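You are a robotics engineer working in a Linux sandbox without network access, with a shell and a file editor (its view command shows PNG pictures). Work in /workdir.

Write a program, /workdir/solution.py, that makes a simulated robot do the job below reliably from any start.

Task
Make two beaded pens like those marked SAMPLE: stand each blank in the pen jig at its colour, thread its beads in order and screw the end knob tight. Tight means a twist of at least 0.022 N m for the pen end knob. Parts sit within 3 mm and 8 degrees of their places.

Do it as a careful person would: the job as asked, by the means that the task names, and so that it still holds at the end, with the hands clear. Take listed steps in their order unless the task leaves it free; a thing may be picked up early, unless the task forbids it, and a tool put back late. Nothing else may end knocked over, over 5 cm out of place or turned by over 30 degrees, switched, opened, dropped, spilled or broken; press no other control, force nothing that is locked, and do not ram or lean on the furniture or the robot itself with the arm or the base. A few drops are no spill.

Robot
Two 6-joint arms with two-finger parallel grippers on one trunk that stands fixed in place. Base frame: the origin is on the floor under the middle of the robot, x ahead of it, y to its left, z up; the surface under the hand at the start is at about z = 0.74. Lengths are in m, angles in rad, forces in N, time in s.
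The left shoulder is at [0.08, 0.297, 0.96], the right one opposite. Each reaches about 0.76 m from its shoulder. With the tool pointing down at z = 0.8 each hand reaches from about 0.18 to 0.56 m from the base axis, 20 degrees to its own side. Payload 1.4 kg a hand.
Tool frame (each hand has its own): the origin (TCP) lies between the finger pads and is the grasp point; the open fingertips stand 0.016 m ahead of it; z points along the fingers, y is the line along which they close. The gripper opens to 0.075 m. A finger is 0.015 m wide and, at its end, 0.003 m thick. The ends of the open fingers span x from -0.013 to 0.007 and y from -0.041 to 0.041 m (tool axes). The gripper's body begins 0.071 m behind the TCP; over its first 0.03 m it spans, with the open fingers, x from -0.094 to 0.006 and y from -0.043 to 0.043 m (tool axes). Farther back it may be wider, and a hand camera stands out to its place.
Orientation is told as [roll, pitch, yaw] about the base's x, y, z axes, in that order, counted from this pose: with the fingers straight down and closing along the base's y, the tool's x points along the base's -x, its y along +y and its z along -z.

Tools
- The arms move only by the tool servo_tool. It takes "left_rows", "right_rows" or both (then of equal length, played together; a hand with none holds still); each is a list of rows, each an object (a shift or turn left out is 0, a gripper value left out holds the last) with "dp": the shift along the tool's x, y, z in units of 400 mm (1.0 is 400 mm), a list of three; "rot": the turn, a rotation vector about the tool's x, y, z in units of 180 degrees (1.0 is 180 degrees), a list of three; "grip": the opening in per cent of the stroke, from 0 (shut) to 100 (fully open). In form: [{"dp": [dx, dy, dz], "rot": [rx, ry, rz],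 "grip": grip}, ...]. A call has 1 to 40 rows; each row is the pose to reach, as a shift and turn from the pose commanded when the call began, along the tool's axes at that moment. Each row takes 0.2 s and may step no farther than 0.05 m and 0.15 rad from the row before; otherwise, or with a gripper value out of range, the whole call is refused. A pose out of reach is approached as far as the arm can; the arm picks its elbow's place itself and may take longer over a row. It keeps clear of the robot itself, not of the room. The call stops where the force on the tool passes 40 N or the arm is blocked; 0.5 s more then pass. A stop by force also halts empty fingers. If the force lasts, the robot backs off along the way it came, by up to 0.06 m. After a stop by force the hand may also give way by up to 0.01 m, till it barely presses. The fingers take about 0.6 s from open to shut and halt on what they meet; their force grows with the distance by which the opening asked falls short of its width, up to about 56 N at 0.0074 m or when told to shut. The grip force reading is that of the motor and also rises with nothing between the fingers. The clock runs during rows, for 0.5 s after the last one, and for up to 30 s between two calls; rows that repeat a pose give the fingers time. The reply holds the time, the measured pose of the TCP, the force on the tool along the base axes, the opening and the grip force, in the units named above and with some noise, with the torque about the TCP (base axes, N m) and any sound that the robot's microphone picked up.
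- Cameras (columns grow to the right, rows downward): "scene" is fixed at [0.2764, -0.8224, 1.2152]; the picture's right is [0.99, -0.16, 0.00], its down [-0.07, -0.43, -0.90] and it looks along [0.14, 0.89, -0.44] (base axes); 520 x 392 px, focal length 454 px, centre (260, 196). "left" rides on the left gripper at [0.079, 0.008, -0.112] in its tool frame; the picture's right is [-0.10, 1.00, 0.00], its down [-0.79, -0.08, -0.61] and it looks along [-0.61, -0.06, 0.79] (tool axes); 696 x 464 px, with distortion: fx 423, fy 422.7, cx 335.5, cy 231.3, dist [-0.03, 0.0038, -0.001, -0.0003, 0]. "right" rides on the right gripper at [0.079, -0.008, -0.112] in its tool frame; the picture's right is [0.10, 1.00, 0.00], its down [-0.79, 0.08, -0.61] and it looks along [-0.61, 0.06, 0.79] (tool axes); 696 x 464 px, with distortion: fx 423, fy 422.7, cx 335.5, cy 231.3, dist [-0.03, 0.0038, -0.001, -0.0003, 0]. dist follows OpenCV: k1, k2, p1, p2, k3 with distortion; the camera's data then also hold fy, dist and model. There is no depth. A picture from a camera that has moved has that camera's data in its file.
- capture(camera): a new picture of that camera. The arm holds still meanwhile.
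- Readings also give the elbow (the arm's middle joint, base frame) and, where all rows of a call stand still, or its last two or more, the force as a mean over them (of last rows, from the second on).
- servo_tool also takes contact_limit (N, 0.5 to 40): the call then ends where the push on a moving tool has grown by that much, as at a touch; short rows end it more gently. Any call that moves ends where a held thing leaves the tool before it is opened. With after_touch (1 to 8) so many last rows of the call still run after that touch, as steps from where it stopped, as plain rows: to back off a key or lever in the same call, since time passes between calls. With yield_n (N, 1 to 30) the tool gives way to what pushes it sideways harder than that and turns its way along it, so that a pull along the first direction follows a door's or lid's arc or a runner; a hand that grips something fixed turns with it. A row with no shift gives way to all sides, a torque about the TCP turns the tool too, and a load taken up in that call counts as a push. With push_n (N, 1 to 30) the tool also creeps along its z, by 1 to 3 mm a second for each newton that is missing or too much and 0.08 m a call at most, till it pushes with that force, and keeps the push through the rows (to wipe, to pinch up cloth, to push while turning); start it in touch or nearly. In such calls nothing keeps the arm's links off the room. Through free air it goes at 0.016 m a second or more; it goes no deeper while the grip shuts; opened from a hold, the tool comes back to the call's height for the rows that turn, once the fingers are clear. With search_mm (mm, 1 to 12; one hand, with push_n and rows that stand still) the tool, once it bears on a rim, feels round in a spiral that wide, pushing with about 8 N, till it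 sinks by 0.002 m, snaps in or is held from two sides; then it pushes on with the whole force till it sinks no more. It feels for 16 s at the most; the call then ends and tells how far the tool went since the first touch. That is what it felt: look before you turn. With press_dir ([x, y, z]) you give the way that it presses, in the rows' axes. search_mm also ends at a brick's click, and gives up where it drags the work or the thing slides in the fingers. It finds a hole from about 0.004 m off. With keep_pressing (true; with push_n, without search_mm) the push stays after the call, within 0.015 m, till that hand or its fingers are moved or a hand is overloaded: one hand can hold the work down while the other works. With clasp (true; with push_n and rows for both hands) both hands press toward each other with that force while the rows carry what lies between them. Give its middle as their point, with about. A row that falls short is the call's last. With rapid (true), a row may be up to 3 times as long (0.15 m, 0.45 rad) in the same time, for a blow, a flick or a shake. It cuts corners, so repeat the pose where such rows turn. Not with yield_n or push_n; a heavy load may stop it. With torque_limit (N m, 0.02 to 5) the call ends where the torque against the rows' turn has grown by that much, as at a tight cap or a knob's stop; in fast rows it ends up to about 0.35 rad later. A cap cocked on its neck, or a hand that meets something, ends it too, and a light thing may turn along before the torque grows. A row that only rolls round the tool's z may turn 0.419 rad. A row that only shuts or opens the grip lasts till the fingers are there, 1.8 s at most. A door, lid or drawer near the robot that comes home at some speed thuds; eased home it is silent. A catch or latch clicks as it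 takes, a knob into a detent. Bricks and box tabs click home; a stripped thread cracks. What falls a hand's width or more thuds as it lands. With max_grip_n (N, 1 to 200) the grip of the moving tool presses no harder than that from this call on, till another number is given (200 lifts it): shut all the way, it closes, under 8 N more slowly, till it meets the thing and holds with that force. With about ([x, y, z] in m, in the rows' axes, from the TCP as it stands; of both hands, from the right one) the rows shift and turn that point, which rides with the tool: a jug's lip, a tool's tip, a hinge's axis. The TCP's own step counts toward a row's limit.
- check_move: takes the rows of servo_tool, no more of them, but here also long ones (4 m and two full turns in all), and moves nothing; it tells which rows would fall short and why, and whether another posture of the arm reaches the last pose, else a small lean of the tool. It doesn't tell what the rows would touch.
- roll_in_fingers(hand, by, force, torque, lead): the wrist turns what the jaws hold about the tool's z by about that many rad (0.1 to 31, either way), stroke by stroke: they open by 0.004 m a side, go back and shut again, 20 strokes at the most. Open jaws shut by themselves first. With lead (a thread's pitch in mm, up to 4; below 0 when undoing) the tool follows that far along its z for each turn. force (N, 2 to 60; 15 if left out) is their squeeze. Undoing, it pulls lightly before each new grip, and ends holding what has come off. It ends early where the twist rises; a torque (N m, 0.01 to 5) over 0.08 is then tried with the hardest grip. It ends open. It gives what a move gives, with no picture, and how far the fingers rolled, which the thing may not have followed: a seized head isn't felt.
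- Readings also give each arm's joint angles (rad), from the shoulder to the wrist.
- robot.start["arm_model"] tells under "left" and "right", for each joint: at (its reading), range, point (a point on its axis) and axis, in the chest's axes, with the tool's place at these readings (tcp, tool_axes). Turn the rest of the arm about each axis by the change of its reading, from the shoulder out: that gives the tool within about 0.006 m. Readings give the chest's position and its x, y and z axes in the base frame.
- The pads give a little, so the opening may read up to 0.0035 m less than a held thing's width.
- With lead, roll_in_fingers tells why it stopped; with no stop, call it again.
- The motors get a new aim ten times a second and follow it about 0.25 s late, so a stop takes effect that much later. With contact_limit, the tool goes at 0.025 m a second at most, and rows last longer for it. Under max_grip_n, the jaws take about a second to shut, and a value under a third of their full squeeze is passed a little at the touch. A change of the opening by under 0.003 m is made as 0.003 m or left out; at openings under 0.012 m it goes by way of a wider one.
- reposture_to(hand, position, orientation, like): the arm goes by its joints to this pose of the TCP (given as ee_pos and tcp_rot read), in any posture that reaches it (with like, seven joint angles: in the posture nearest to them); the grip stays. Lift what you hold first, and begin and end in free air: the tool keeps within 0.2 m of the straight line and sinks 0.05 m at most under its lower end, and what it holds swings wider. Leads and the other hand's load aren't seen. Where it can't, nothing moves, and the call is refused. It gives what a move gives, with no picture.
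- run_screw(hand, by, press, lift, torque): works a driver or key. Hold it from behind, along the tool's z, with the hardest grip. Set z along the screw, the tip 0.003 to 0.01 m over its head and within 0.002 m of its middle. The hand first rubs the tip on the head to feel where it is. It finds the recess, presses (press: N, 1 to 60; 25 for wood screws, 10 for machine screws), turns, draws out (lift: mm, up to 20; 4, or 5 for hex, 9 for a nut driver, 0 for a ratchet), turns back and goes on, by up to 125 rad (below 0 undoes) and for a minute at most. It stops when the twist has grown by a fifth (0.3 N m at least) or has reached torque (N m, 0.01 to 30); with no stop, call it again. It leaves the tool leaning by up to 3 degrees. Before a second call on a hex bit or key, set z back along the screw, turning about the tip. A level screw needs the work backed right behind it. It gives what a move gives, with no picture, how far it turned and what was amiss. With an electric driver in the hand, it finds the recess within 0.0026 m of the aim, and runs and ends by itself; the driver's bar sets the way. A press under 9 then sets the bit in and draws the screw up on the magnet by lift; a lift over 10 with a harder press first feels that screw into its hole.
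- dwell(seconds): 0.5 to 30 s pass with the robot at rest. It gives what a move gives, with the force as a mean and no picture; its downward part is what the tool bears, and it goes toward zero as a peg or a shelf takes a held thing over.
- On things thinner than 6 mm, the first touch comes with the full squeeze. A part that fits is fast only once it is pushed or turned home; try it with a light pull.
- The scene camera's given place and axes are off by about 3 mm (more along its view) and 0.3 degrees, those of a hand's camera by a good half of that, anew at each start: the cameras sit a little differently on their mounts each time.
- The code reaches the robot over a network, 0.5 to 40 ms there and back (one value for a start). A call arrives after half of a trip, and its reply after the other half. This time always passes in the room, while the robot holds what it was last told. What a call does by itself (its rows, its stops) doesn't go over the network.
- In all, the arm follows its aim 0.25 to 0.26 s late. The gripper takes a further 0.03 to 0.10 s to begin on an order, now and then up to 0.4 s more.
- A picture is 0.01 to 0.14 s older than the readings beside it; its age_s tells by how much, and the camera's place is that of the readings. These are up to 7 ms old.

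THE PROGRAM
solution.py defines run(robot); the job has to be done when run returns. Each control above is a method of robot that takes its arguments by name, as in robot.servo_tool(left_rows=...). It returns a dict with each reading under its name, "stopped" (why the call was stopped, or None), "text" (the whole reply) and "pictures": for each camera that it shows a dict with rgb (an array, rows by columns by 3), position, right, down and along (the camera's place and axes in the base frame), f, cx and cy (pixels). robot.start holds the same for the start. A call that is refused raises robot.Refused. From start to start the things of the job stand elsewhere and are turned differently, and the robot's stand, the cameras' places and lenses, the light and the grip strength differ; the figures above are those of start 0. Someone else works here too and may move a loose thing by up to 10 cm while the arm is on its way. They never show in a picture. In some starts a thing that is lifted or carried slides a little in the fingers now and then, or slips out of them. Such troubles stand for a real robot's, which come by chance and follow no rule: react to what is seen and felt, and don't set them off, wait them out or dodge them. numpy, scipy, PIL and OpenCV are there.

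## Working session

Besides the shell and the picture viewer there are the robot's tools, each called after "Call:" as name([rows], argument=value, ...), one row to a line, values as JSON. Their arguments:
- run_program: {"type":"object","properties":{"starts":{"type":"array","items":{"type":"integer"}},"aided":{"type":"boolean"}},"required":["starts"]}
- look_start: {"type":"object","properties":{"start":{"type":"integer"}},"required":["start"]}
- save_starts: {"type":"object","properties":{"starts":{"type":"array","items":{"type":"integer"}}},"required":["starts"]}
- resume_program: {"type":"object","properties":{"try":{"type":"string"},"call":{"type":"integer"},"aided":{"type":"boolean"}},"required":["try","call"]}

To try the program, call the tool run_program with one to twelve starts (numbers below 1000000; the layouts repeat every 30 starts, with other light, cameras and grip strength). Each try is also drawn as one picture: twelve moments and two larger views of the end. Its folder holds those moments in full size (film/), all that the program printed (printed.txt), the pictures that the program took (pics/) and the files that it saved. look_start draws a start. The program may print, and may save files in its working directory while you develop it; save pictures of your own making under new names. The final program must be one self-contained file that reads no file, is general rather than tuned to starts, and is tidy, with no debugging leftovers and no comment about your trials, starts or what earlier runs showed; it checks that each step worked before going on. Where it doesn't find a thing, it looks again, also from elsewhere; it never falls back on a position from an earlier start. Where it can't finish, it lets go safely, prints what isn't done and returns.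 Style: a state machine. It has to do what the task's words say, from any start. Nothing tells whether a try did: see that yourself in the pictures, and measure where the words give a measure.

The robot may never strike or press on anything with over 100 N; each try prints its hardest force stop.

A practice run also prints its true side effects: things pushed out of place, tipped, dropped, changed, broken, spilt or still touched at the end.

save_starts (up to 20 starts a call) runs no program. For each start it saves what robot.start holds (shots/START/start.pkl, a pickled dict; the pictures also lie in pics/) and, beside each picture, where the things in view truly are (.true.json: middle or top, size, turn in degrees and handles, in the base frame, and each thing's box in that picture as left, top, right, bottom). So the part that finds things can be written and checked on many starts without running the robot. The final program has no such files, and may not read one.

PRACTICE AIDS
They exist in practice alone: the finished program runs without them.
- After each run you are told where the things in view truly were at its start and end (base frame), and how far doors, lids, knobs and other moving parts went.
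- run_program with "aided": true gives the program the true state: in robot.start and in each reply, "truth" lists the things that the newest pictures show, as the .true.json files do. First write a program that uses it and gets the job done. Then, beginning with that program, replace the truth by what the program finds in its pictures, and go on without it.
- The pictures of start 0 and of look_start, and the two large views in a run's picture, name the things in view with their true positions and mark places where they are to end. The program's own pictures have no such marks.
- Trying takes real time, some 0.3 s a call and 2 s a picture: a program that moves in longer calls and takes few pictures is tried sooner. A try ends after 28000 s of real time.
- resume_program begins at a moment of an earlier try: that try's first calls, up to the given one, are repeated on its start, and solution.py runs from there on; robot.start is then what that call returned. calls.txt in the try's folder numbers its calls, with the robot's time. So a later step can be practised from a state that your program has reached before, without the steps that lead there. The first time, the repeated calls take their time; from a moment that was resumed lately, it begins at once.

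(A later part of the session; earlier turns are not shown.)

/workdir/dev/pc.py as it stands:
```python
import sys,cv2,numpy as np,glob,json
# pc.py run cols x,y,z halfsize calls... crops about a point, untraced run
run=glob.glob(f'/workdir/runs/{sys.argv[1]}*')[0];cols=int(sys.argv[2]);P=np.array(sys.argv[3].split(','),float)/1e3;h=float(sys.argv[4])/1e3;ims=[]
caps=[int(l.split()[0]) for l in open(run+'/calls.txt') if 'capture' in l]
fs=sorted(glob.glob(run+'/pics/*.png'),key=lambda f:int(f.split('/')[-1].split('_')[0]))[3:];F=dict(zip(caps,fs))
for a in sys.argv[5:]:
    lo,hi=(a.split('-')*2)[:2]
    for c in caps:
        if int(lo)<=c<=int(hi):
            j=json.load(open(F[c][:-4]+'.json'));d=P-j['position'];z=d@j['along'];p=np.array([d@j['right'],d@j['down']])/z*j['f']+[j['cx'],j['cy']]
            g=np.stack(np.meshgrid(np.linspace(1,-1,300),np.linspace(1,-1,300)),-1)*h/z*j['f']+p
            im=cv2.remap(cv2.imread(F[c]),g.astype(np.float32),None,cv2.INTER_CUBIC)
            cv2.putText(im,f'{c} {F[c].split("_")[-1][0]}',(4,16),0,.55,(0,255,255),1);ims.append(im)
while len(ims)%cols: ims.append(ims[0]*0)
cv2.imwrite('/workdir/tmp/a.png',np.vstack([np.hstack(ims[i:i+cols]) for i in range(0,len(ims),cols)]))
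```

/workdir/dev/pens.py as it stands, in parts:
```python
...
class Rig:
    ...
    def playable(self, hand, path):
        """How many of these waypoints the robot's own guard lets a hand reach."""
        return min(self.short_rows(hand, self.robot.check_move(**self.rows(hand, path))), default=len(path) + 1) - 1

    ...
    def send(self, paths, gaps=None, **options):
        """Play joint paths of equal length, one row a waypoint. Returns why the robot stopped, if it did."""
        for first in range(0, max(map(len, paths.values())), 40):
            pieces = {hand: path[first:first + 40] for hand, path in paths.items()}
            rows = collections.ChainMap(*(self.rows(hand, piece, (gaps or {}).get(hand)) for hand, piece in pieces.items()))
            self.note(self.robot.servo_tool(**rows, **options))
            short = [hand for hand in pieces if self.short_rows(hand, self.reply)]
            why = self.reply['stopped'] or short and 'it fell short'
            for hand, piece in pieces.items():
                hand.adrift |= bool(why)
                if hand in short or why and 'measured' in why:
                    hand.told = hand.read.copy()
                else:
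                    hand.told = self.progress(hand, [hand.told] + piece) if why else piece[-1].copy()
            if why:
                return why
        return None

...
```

View /workdir/tmp/a.png

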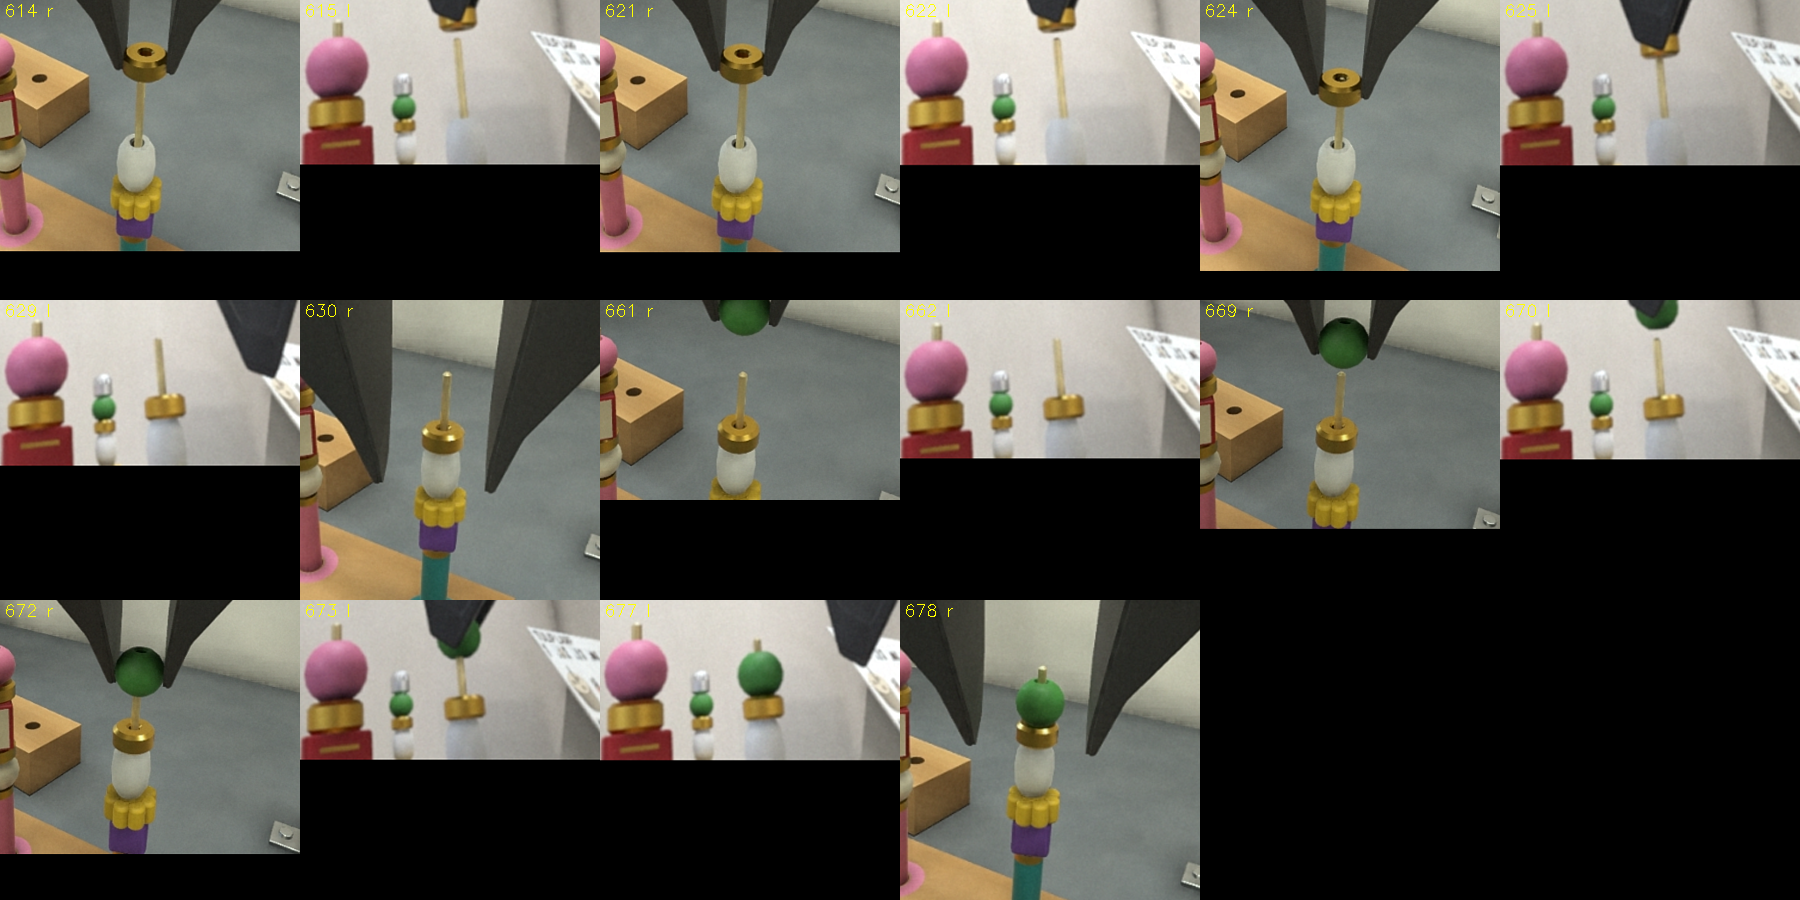

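```bash
cd /workdir && python dev/pc.py 089_start212 6 497,-126,885 55 985-1050; sed -n 985,1050p runs/089_start212/calls.txt | tr '\n' ';' | sed 's/servo_tool/S/g; s/capture/C/g; s/check_move/k/g'
```

```text
985 1342.1 s S;986 1342.8 s S;987 1343.5 s S;988 1344.3 s S;989 1345.0 s S;990 1346.4 s S;991 1347.7 s S;992 1349.0 s S;993 1349.1 s C;994 1349.1 s C;995 1350.4 s S;996 1351.1 s S;997 1351.9 s S;998 1352.6 s S;999 1353.3 s S;1000 1354.1 s S;1001 1354.8 s S;1002 1355.6 s S;1003 1356.7 s S;1004 1356.8 s k;1005 1360.9 s S;1006 1363.1 s S;1007 1363.8 s S;1008 1363.9 s C;1009 1365.0 s S;1010 1366.2 s S;1011 1367.3 s S;1012 1368.5 s S;1013 1368.5 s C;1014 1370.8 s S;1015 1371.7 s S;1016 1373.6 s S;1017 1373.9 s k;1018 1375.2 s S;1019 1375.2 s C;1020 1375.5 s k;1021 1378.8 s S;1022 1378.8 s C;1023 1379.2 s k;1024 1385.7 s S;1025 1385.7 s C;1026 1386.0 s k;1027 1388.9 s S;1028 1389.0 s C;1029 1391.5 s k;1030 1394.7 s S;1031 1394.9 s k;1032 1399.6 s S;1033 1399.7 s C;1034 1401.7 s S;1035 1403.0 s S;1036 1404.3 s S;1037 1405.7 s S;1038 1407.8 s S;1039 1408.0 s k;1040 1411.1 s S;1041 1411.1 s k;1042 1411.2 s k;1043 1411.2 s k;1044 1411.2 s k;1045 1413.2 s S;1046 1413.2 s C;1047 1416.5 s S;1048 1416.5 s C;1049 1417.8 s S;1050 1419.6 s S;
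```

View /workdir/tmp/a.png

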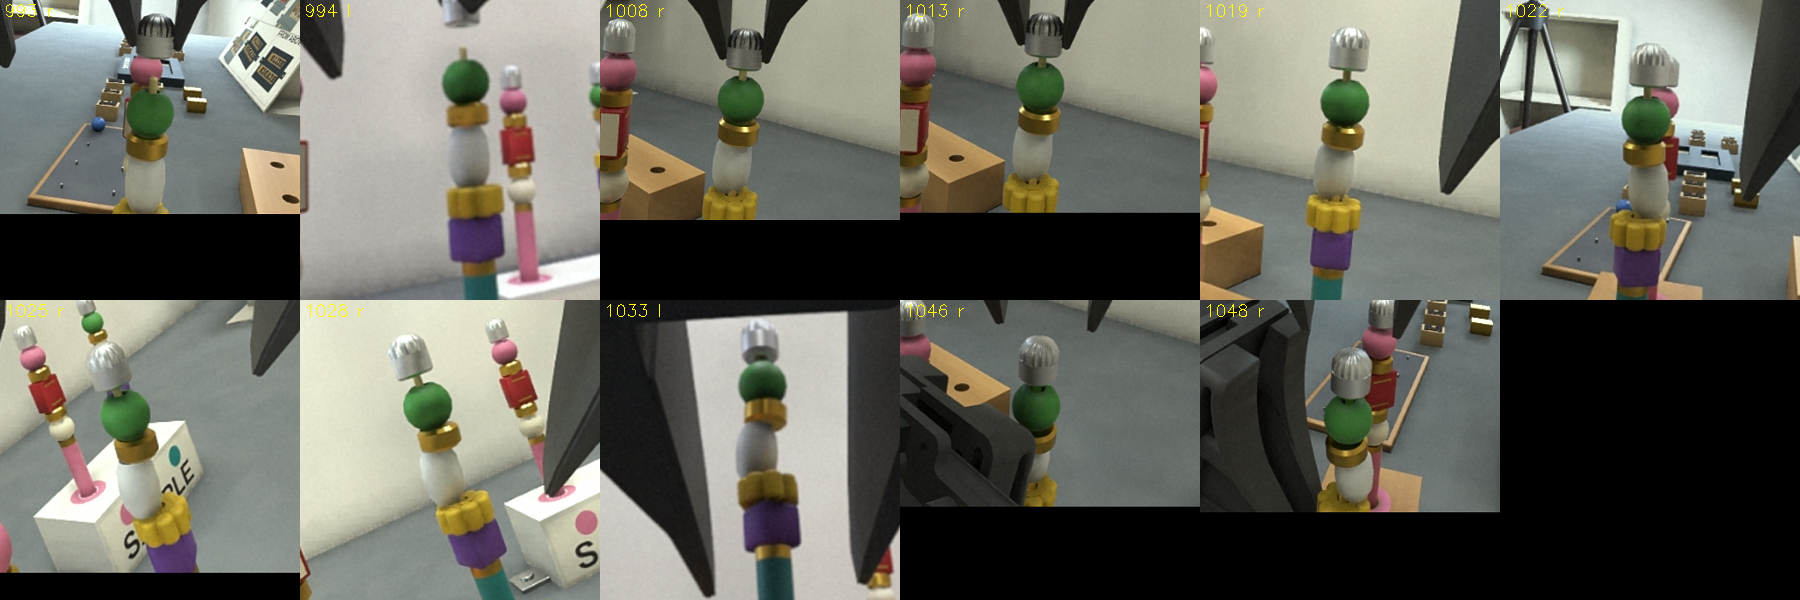

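```bash
cd /workdir && cat dev/rv.py; cat dev/zig.py; sed -n 95,118p src/75_look.py; python dev/pc.py 089_start212 4 497,-126,875 55 1190-1206
```

```text
"""views rebuilt from an untraced run's pictures"""
import sys,glob,json;sys.path.insert(0,'/workdir/dev')
from trace_dev import *
def rebuild(run,job,calls):
    run=glob.glob(f'/workdir/runs/{run}*')[0]
    caps=[int(l.split()[0]) for l in open(run+'/calls.txt') if 'capture' in l]
    F=dict(zip(caps,sorted(glob.glob(run+'/pics/*.png'),key=lambda f:int(f.split('/')[-1].split('_')[0]))[3:]));out=[]
    for c in calls:
        j=json.load(open(F[c][:-4]+'.json'));j['rgb']=cv2.imread(F[c])[...,::-1].copy();name=F[c].split('_')[-1][:-4]
        hand=getattr(job.rig,name);s=hand.side
        m=Pose(np.array([.079,.008*s,-.112]),Rotation.from_matrix(np.array([[-.1*s,1,0],[-.79,-.08*s,-.61],[-.61,-.06*s,.79]]).T).as_matrix())
        if hasattr(hand,'nominal'): m=hand.nominal
        cam=Pose(np.array(j['position']),Rotation.from_matrix(np.array([j[k] for k in('right','down','along')]).T).as_matrix())
        hand.read=hand.solve(cam@m.inverse());hand.lag=0;o=job.rig.other(hand);o.read=o.rest.copy()
        v=View(j,name,job.rig.hands);v.call=c;out.append(v)
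    return out
def draw(views,part,n=200,h=.018):
    ims=[]
    for v in views:
        c=v.project(part.pose.p);k=n/2/(h*v.scale(part.pose.p));M=np.array([[k,0,n/2-k*c[0]],[0,k,n/2-k*c[1]]])
        im=cv2.warpAffine(v.rgb[...,::-1].copy(),M,(n,n),flags=cv2.INTER_CUBIC);f=lambda P:np.int32((v.project(P)-c)*k+n/2)
        cv2.polylines(im,[cv2.convexHull(f(part.pose.apply(part.kind.points)))],True,(0,255,0))
        for e in(-1,1):
            m=part.pose.apply(e*part.kind.height/2*UP)
            if e*part.axis@(v.camera.p-m)>0: cv2.circle(im,tuple(f(m[None])[0].tolist()),2,(0,255,255),-1)
        ims.append(im)
    return np.hstack(ims)
if __name__=='__main__':
    job,_=loads(open('/workdir/runs/088_start182/ck/57_choose.pkl','rb').read());cube=next(k for k in BEADS if k.name=='purple cube');rows=[]
    for calls,p in(((409,412,415,418),(.515,.106,.752)),((683,686,689,692),(.345,0,.7475))):
        vs=rebuild('087_start182',job,calls)
        for n in(2,4):
            r=job.scene.locate(cube,np.array(p),vs[:n]);print(n,r and (r.pose.p*1e3,r.axis*10,round(r.quality,2)))
        rows.append(draw(vs,r or Part(cube,Pose(np.array(p),NO_TURN))))
    cv2.imwrite('/workdir/tmp/a.png',np.vstack(rows))
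import sys,glob,os;sys.path.insert(0,'/workdir/dev')
import trace_dev as T
from trace_dev import *
class U2(T.Un):
    def persistent_load(s,k): return None if isinstance(k,tuple) or k=='robot' else T.SING[k]
def views_in(o,depth=0):
    if isinstance(o,View): yield o
    elif isinstance(o,(list,tuple)) and depth<3:
        for x in o: yield from views_in(x,depth+1)
def zig(truth,name):
    pen=[t for t in truth if t['name']==name+' pen blank']
    if not pen or abs(pen[0]['centre'][2]-.828)>.012 or pen[0]['centre'][0]>.56: return None
    c=np.array(pen[0]['centre']);bs=[t for t in truth if 'bead' in t['name'] and 'board' not in t['name'] and norm(np.array(t['centre'])[:2]-c[:2])<.012 and .005<t['centre'][2]-c[2]<.072]
    if len(bs)<3: return None
    P=np.array([c]+[t['centre'] for t in bs]);A=np.c_[np.ones(len(P)),P[:,2]-c[2]]
    best=None
    for i,j in itertools.combinations(range(len(P)),2):
        d=norm(P[:,:2]-(P[i,:2]+(P[:,2:]-P[i,2])/(P[j,2]-P[i,2]+1e-9)*(P[j,:2]-P[i,:2])))
        if best is None or d.sum()<best.sum(): best=d
    k=best.argmax();return best[k]*1e3,(['blank']+[t['name'] for t in bs])[k],max(t['tilt'] for t in bs)
if __name__=='__main__':
  n=bad=0
  for run in sorted(sum([glob.glob(f'/workdir/runs/{a}*') for a in sys.argv[1:]],[])):
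    if not os.path.exists(run+'/events.pkl'): continue
    seen={};rows={'pink':[],'teal':[]}
    try:
      for call,state,name,b,r in events(run):
        if name in('find_loose','follow_loose','locate','register'): continue
        try: a,k=U2(io.BytesIO(b)).load()
        except Exception: continue
        for v in views_in(a):
            if getattr(v,'truth',None) and v.call not in seen:
                seen[v.call]=1
                for nm in rows:
                    z=zig(v.truth,nm)
                    if z: rows[nm].append((v.call,state,*z))
    except Exception as e: print(run,repr(e))
    for nm,r in rows.items():
        r.sort()
        if not any(x[1]=='test_knob' for x in r): continue
        n+=1;hi=[x for x in r if x[2]>2.1]
        if hi: bad+=1;print(os.path.basename(run),nm,len(hi),'first',hi[0][:2],'%.1f'%hi[0][2],hi[0][3:],'last',hi[-1][:2],'%.1f'%hi[-1][2],'end',r[-1][:2],'%.1f'%r[-1][2])
  print(n,bad)
        return part.pose
    tilt = 0 if part.upright else 0.08
    fit = track(patches, part.pose, 0.008, (tilt, tilt, 0.08 * kind.square), 0.12)
    near, far = (track(patches[:1], fit.pose, reach, trust=0.0009 / reach, free=patches[0].frame.R @ SIDEWAYS) for reach in (0.006, 0.018))
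    near = far if far.quality > max(near.quality + 0.4, 1.0) else near
    if max(fit.quality, near.quality) < kind.least:
        raise Setback(f'the {kind.name} is no longer where it was')
    ray = patches[0].frame.R[:, 2]
    return near.pose.shifted(0.5 * ray * (height - near.pose.p[2]) * ray[2] / max(ray[2] ** 2, 0.3) * (not kind.blank))


def lowered(kind, drop):
    """A kind of part about an origin that lies so far above its middle."""
    return dataclasses.replace(kind, points=kind.points - drop * UP, bores=())


def off_line(heights, offsets):
    """How far each of these offsets lies from the nearly upright line that suits most of them."""
    leans, shifts = (grid.reshape(-1, 1) for grid in np.meshgrid(np.linspace(-0.06, 0.06, 25), np.linspace(-8, 8, 161) * MM))
    misses = offsets - shifts - leans * (heights - heights.mean())
    return misses[(np.log1p((misses / MM) ** 2) + 50 * leans ** 2).sum(1).argmin()]


def find_skews(scene, name, views):
```

View /workdir/tmp/a.png

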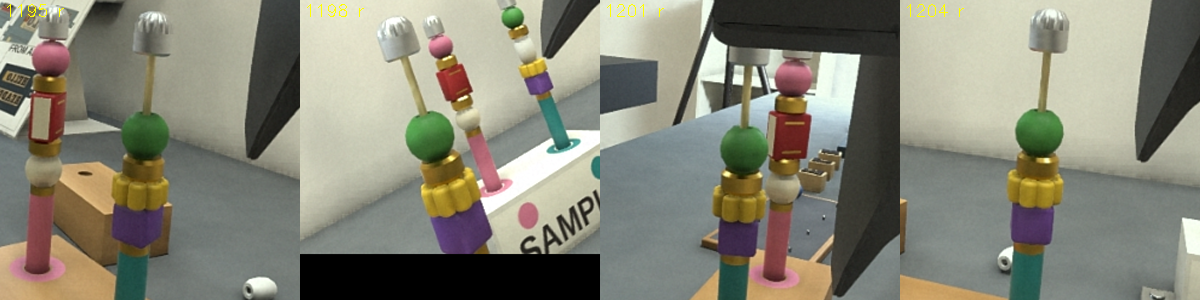

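```bash
cd /workdir && cat src/50_parts.py
```

```text
# ---------------------------------------------------------------- parts and their outlines

@dataclass(frozen=True)
class Colour:
    """A range of hue (degrees), saturation and brightness (the table has 100)."""
    hue: float
    spread: float
    pale: float
    vivid: float = 2.0
    dark: float = 22.0
    bright: float = 999.0
    bleaches: bool = False      # in strong light it shows as white

    def likeness(self, hsv):
        off = abs((hsv[..., 0] - self.hue + 180) % 360 - 180)
        terms = [(self.spread - off) / (0.4 * self.spread), (hsv[..., 1] - self.pale) / (0.03 + 0.25 * abs(self.pale)),
                 (self.vivid - hsv[..., 1]) / 0.06, (hsv[..., 2] - self.dark) / (1 + 0.25 * self.dark),
                 (self.bright - hsv[..., 2]) / (0.3 * self.bright)]
        glare = [(hsv[..., 2] - 135) / 30, (0.2 - hsv[..., 1]) / 0.06]
        return np.maximum(np.clip(terms, 0, 1).prod(0), self.bleaches * np.clip(glare, 0, 1).prod(0)).astype(np.float32)


class Contrast:
    """Stands in for the colour of a colourless part in a hand: lighter than the fingers and unlike the wall behind."""

    @staticmethod
    def likeness(hsv):
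        fingers, wall = np.percentile(hsv[..., 2], (15, 70)) + 1
        terms = [(hsv[..., 2] / fingers - 1.4) / 0.4, (abs(hsv[..., 2] / wall - 1) - 0.04) / 0.1]
        return cv2.morphologyEx(np.clip(terms, 0, 1).prod(0).astype(np.float32), cv2.MORPH_OPEN, np.ones((5, 5)))


class Slender:
    """Stands in for the colour of an upright rod: brass, and unlike what lies left and right of it, such as wood."""

    @staticmethod
    def likeness(hsv):
        tone = np.dstack([3 * hsv[..., 1], 2 * np.log(hsv[..., 2] + 12)])
        unlike = norm(tone - ndimage.median_filter(tone, (1, 29, 1), mode='nearest'))
        return BRASS.likeness(hsv) * np.clip((unlike - 0.06) / 0.12, 0, 1).astype(np.float32)


def lathe(*profile):
    """Points of a solid of revolution from pairs of radius and height in mm."""
    turns = np.arange(18) * 20 * DEG
    return np.array([(r * math.cos(a), r * math.sin(a), z) for r, z in profile for a in turns]) * [1.008 * MM, 1.008 * MM, MM]


def block(size, bevel):
    corners = np.array(list(itertools.product((-0.5, 0.5), repeat=3)))
    return np.vstack([corners * (np.array(size) - 2 * bevel * (1 - face)) for face in np.eye(3)]) * MM


@dataclass(eq=False)
class Kind:
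    """A sort of part: its colour and the points whose hull is its shape, with z along its bore."""
    name: str
    colour: Colour
    points: np.ndarray
    bores: tuple = (-1, 1)      # the ends at which a hole shows
    square: bool = False        # it has to be gripped by opposite faces
    cut: tuple = ()             # the ends at which the shape merely leaves off
    ribbed: bool = False        # it has a ribbed dome
    blank: bool = False
    least: float = 0.55         # a poorer fit than this shows something else

    @property
    def size(self):
        return np.ptp(self.points, axis=0)

    @property
    def middle(self):
        return self.points.min(0) + self.size / 2

    @property
    def height(self):
        return self.size[2]

    @property
    def radius(self):
        return norm(self.points[:, :2]).max()

    def unsteadiness(self, rotations):
        """From 0 where the part lies on a face or on its side to 1 where it needs something to lean on."""
        up = rotations[:, 2]
        steady = (up ** 4).sum(1) if self.square else up[:, 2] ** 4 + (1 - up[:, 2] ** 2) ** 2
        upside_down = np.maximum(-up[:, 2] - 0.2, 0) * (len(self.bores) == 1)
        return np.sqrt(np.maximum(2 - 2 * steady, 0)) * (self.points is not BALL) * (1 + 2 * self.ribbed) + 10 * upside_down


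BALL = lathe(*[(math.sqrt(81 - z * z), z) for z in (-8, -6.2, -3.4, 0, 3.4, 6.2, 8)])
CUBE = block((15, 15, 15), 0.7)
PINK, TEAL = Colour(345, 22, 0.2), Colour(178, 30, 0.2)
WOOD, BRASS = Colour(30, 14, 0.28), Colour(44, 22, 0.16)
WHITE, BLACK, ANY_COLOUR = Colour(0, 999, -1, 0.18, 106), Colour(0, 999, -1, 0.38, 0, 70), Colour(0, 999, -1, dark=-1)
GOLD = Kind('gold spacer', Colour(40, 15, 0.42), lathe((6.6, -4), (8, -2.6), (8, 2.6), (6.6, 4)))
KNOB = Kind('end knob', WHITE, bores=(-1,), ribbed=True, least=0.45,
            points=lathe((6.2, -7.75), (6.9, -7), (6.9, 0.8), (6.2, 3.8), (4.5, 6.1), (2.2, 7.4), (0, 7.75)))
CREAM = Kind('cream ball', Colour(48, 34, 0.055, 0.34, 65, bleaches=True), BALL)
DAISY = Kind('yellow daisy', Colour(52, 19, 0.24), lathe((9, -5), (10.1, -3.8), (10.1, 3.8), (9, 5)))
BARREL = Kind('white barrel', WHITE, lathe((5, -10.5), (6.6, -6.5), (7.4, -2.2), (7.4, 2.2), (6.6, 6.5), (5, 10.5)))
BOOK = Kind('red book', Colour(0, 14, 0.48), block((17.8, 11.8, 21.8), 0.7), square=True)
BEADS = [GOLD, CREAM, DAISY, BARREL, BOOK,
         Kind('pink ball', Colour(340, 19, 0.2, 0.68), BALL),
         Kind('green ball', Colour(116, 36, 0.2), BALL),
         Kind('blue ball', Colour(218, 24, 0.3), BALL),
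         Kind('purple cube', Colour(270, 26, 0.26), CUBE, square=True),
         Kind('orange cube', Colour(24, 12, 0.5), CUBE, square=True)]
PALE = (CREAM, BARREL, KNOB)
LOOKALIKES = PALE + (GOLD, DAISY)       # strong light bleaches them all
# A blank's origin is the middle of its barrel.
BLANK_FOOT, BLANK_COLLAR, BLANK_TIP = -0.049, 0.039, 0.115
BLANKS = {name: Kind(f'{name} blank', colour, lathe((6, -35), (6, 35)), bores=(), blank=True)
          for name, colour in (('pink', PINK), ('teal', TEAL))}
ROD, ROD_MIDDLE = Kind('rod', BRASS, lathe((1.5, -38), (1.5, 38)), bores=()), 0.077 * UP
RINGS = {name: Kind(f'{name} ring', colour, lathe((14, 0)), bores=())
         for name, colour in (('pink', Colour(328, 44, 0.08)), ('teal', TEAL))}
HOLDER = Kind('blank holder', WOOD, block((120, 60, 40), 0), bores=())
BOARD = Kind('bead board', Colour(36, 24, 0.16), block((180, 95, 12), 0), bores=())


def rod_piece(low, high, cut=(-1, 1)):
    """The stretch of an upright rod between two heights."""
    return Kind('rod', Slender, lathe((1.5, low / MM), (1.5, high / MM)), bores=(), cut=cut)


def to_hsv(rgb):
    return cv2.cvtColor(np.ascontiguousarray(rgb, np.float32), cv2.COLOR_RGB2HSV)


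def blur(image, sigma):
    return cv2.GaussianBlur(image, (0, 0), sigma)


def slopes(image):
    return [cv2.Sobel(image, cv2.CV_32F, *order, scale=0.125) for order in ((1, 0), (0, 1))]


class Patch:
    """The piece of a picture where a part is expected, seen head-on, as evidence for that kind of part."""
    RAYS = np.stack([np.cos(np.arange(48) * 7.5 * DEG), np.sin(np.arange(48) * 7.5 * DEG)], 1).astype(np.float32)

    def __init__(self, view, pose, kind, hidden, margin=0.012):
        self.kind, self.middle = kind, kind.middle
        self.points = kind.points - self.middle
        point = pose.apply(self.middle)
        ahead = unit(point - view.camera.p)
        right = unit(np.cross(ahead, UP + 0.001))
        self.frame = Pose(view.camera.p, np.array([right, np.cross(ahead, right), ahead]).T)
        self.close = view.scale(point) > 1.7 / MM
        self.step = max(0.3 * MM, 0.7 / view.scale(point), norm(self.points).max() / 110)
        self.zoom = norm(point - view.camera.p) / self.step
        self.half = int((norm(self.points).max() + margin) / self.step)
        grid = (np.moveaxis(np.mgrid[:2 * self.half + 1, :2 * self.half + 1][::-1], 0, -1) - self.half) * self.step
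        pixels = view.project(point + grid @ self.frame.R[:, :2].T)
        self.rgb = sample(view.balanced(), pixels)
        clear = np.float32(view.inside(pixels, 1) & (sample(np.float32(hidden), pixels) < 0.01))
        inner = blur(cv2.erode(clear, np.ones((3, 3))), 1.0) ** 2
        usual = np.median(self.rgb.max(2)[clear > 0]) if clear.any() else 100
        likeness = kind.colour.likeness(to_hsv(blur(self.rgb, 0.7) * (100 / np.clip(usual, 40, 125))))
        shade = np.log(blur(self.rgb, 1.0) + 12)
        light = shade.mean(2, keepdims=True)
        across, down = slopes(np.dstack([light, 1.5 * (shade - light)]))
        xx, yy, xy = (across * across).sum(2), (down * down).sum(2), (across * down).sum(2)
        peak = cv2.dilate(xx + yy, np.ones((5, 5))) + 0.012 ** 2
        self.edges = np.dstack([(xx - yy) / peak, 2 * xy / peak, *(3.6 * s for s in slopes(blur(likeness, 1.3)))]) * inner[..., None]
        self.grain = np.dstack([blur(self.edges[..., :2], 1.3), light, clear])
        self.area = np.dstack([blur(likeness * clear, 1.5), clear, light])

    def pixels(self, local):
        return (local[..., :2] / local[..., 2:] * self.zoom + self.half).astype(np.float32)

    def outline(self, centres, axes):
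        """For each pose: the middle in the patch, and points and normals around the outline."""
        middle = self.pixels(centres)[:, None]
        corners = self.pixels(centres[:, None] + self.points @ axes.transpose(0, 2, 1)) - middle
        rim = np.take_along_axis(corners, (corners @ self.RAYS.T).argmax(1)[..., None], 1)
        chords = np.roll(rim, -1, 1) - rim
        lengths = norm(chords).astype(float) + 1e-4
        walked = np.cumsum(lengths / lengths.sum(1, keepdims=True))
        wanted = (np.arange(len(rim) * 40) + 0.5) / 40
        k = np.searchsorted(walked, wanted)
        left = (walked[k] - wanted) * np.repeat(lengths.sum(1), 40)
        along = unit(chords.reshape(-1, 2)[k])
        points = (rim + chords).reshape(-1, 2)[k] - left[:, None] * along
        return middle, points.reshape(-1, 40, 2), (along[:, ::-1] * [1, -1]).reshape(-1, 40, 2)

    def colouring(self, centres):
        """For upright parts at these places: the share of the near side that has their colour, less that beside them."""
        near = -unit(level(self.frame.R[:, 2]))
        radius, height = self.kind.size[:2].mean() / 2, self.kind.height
        face = [0.9 * radius * rot_z(turn) @ near + rise * height * UP
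                for turn in np.linspace(-0.8, 0.8, 5) for rise in np.linspace(-0.35, 0.35, 5)]
        beside = [(self.kind.radius + 1.2 * MM) * sign * self.frame.R[:, 0] for sign in (-1, 1)]
        face, beside = (sample(self.area, self.pixels(self.frame.local(centres[:, None] + spots)))[..., 0].mean(1)
                        for spots in (face, beside))
        return face - 0.5 * beside

    @staticmethod
    def across(edges, normal):
        """From 1 where an edge in the picture runs across the normal to -1 where it runs along it."""
        x, y = normal[..., 0], normal[..., 1]
        return (x * x - y * y) * edges[..., 0] + 2 * x * y * edges[..., 1]

    def ribs(self, centres, axes):
        """How well the picture shows a dome with rough ribs above a smoothly shaded skirt, judged along circles."""
        ring, pole = self.RAYS @ axes[:, :, :2].transpose(0, 2, 1), axes[:, None, :, 2]
        score = 0
        for latitude, drop, weight in ((0.7, 0, 0.25), (0.4, 0, 0.2), (0.15, 0, 0.2), (0, 0.5, 0.2), (0, 2.5, -0.4), (0, 5.5, -0.25)):
            outward = math.cos(latitude) * ring + math.sin(latitude) * pole
            points = centres[:, None] + (0.7 - drop) * MM * pole + 6.9 * MM * outward
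            facing = np.maximum(-(outward * unit(points)).sum(2) - 0.25, 0)
            grain = sample(self.grain, self.pixels(points))
            bend = 2 * grain[..., 2] - np.roll(grain[..., 2], 1, 1) - np.roll(grain[..., 2], -1, 1)
            worth = weight * (np.tanh((bend / 0.06) ** 2) - 0.3) - 0.24 * (weight < 0) * self.across(grain, unit(pole[..., :2]))
            score += (worth * grain[..., 3] * facing).sum(1) / (facing.sum(1) + 2)
        return score

    def match(self, positions, rotations):
        """How well the part in each of these poses explains the patch, and how much of its outline is in view."""
        centres, axes = self.frame.local(positions + rotations @ self.middle), self.frame.R.T @ rotations
        middle, rim, normal = self.outline(centres, axes)
        bore = axes[:, :, 2]
        counts = np.ones(rim.shape[:2])
        for end in self.kind.cut:
            counts *= end * (normal * unit(bore[:, None, :2])).sum(2) < 0.3
        if self.kind.ribbed and self.kind.colour is WHITE:      # where it faces down, bright metal mirrors the table
            counts *= np.clip(0.6 - normal[..., 1], 0.3, 1)
        edges = sample(self.edges, middle + rim)
        contour = self.across(edges, normal) - 0.6 * (normal * edges[..., 2:]).sum(2)
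        inside, outside = sample(self.area, middle + 0.65 * rim), sample(self.area, middle + rim + 1.8 * MM / self.step * normal)
        score = ((contour + 0.6 * (inside[..., 0] - outside[..., 0])) * counts).sum(1) / counts.sum(1)
        for end in self.kind.bores:
            mouth = centres + end * self.kind.height / 2 * bore
            facing = np.clip((-end * (bore * unit(mouth)).sum(1) - 0.2) / 0.35, 0, 1)
            ring = self.RAYS[::6] @ axes[:, :, :2].transpose(0, 2, 1)
            hole, land = (sample(self.area, self.pixels(mouth[:, None] + r * ring)) for r in (1.1 * MM, 3.6 * MM))
            dark = np.tanh((land[..., 2] - hole[..., 2].mean(1, keepdims=True)) / 0.25) * land[..., 1] * hole[..., 1]
            score += 0.5 * facing * (np.sort(dark, 1)[:, :6].mean(1) - 0.25 * hole[..., 1].mean(1))
        if self.kind.ribbed and self.close:
            score += self.ribs(centres, axes)
        return score, (sample(self.area, middle + rim)[..., 1] * counts).sum(1) / counts.sum(1)


@dataclass
class Fit:
    pose: Pose
    score: float        # the match, less the doubt about the pose
    quality: float      # the match of what is in view
    seen: float         # the share of the outline that is in view


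def fit_pose(patches, guesses, spread, turn=(0, 0, 0), doubt=None, rounds=9, keep=4):
    """Climb from the best guesses to the pose that the patches show.

    spread maps unit noise to a shift, turn scales the noise about the part's own axes, and
    doubt(positions, rotations) is taken off the match."""
    random = np.random.default_rng(0)

    def judge(positions, rotations):
        score, seen = np.mean([patch.match(positions, rotations) for patch in patches], 0)
        return score - (doubt(positions, rotations) if doubt else 0), score, seen

    positions, rotations = np.array([g.p for g in guesses]), np.array([g.R for g in guesses])
    best = np.argsort(-judge(positions, rotations)[0])[:keep]
    positions, rotations = positions[best], rotations[best]
    brood = 120 // len(best)
    for size in np.geomspace(1, 0.07, rounds):
        noise = random.normal(size=(len(best), brood, 6)) * size
        noise[:, 0] = 0
        noise[:, 1::3, 3:] = 0
        positions = (positions[:, None] + noise[..., :3] @ np.transpose(spread)).reshape(-1, 3)
        rotations = np.repeat(rotations, brood, 0) @ Rotation.from_rotvec(noise[..., 3:].reshape(-1, 3) * turn).as_matrix()
        worth, score, seen = judge(positions, rotations)
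        best = worth.reshape(-1, brood).argmax(1) + brood * np.arange(len(best))
        positions, rotations = positions[best], rotations[best]
    k = worth[best].argmax()
    return Fit(Pose(positions[k], rotations[k]), worth[best[k]], score[best[k]] / max(seen[best[k]], 0.35), seen[best[k]])


def forgiving(patches, fit):
    """The same fit, judged with each picture allowed to be a little off."""
    offsets = np.array([(u, v, 0) for u in np.linspace(-2, 2, 9) for v in np.linspace(-2, 2, 9)])
    gains = []
    for patch in patches:
        score = patch.match(fit.pose.p + MM * offsets @ patch.frame.R.T, np.tile(fit.pose.R, (len(offsets), 1, 1)))[0]
        gains.append((score - 0.02 * norm(offsets) ** 2).max() - score[len(offsets) // 2])
    return Fit(fit.pose, fit.score + np.mean(gains), fit.quality + np.mean(gains) / max(fit.seen, 0.35), fit.seen)


def loose_match(patches, pose):
    """How well a part that is turned like this explains the pictures, wherever near its place each of them shows it."""
    offsets = np.array([(u, v, 0) for u in np.linspace(-6, 6, 25) for v in np.linspace(-6, 6, 25)]) * MM
    return np.mean([patch.match(pose.p + offsets @ patch.frame.R.T, np.tile(pose.R, (len(offsets), 1, 1)))[0].max()
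                    for patch in patches])


def track(patches, prior, reach, turn=(0, 0, 0), trust=0.25, free=np.eye(3)):
    """Fit a pose that is expected within reach of prior, along the columns of free, and within these turns about its own axes."""
    noise = np.random.default_rng(1).normal(size=(400, 6)) * np.linspace(0, 1, 400)[:, None]
    guesses = [Pose(prior.p + free @ n[:3] * reach / 2, prior.R @ rot_exp(n[3:] * turn)) for n in noise]

    def doubt(positions, rotations):
        shift = norm(positions - prior.p) / (3 * MM)
        twist = (2 - 2 * rotations[:, :, 2] @ prior.R[:, 2]) / (10 * DEG) ** 2
        return trust * (np.log1p(shift ** 2 / 2) + 0.6 * np.log1p(twist / 2))

    return fit_pose(patches, guesses, 1.5 * MM * free, np.minimum(turn, 0.1), doubt, 11)
```

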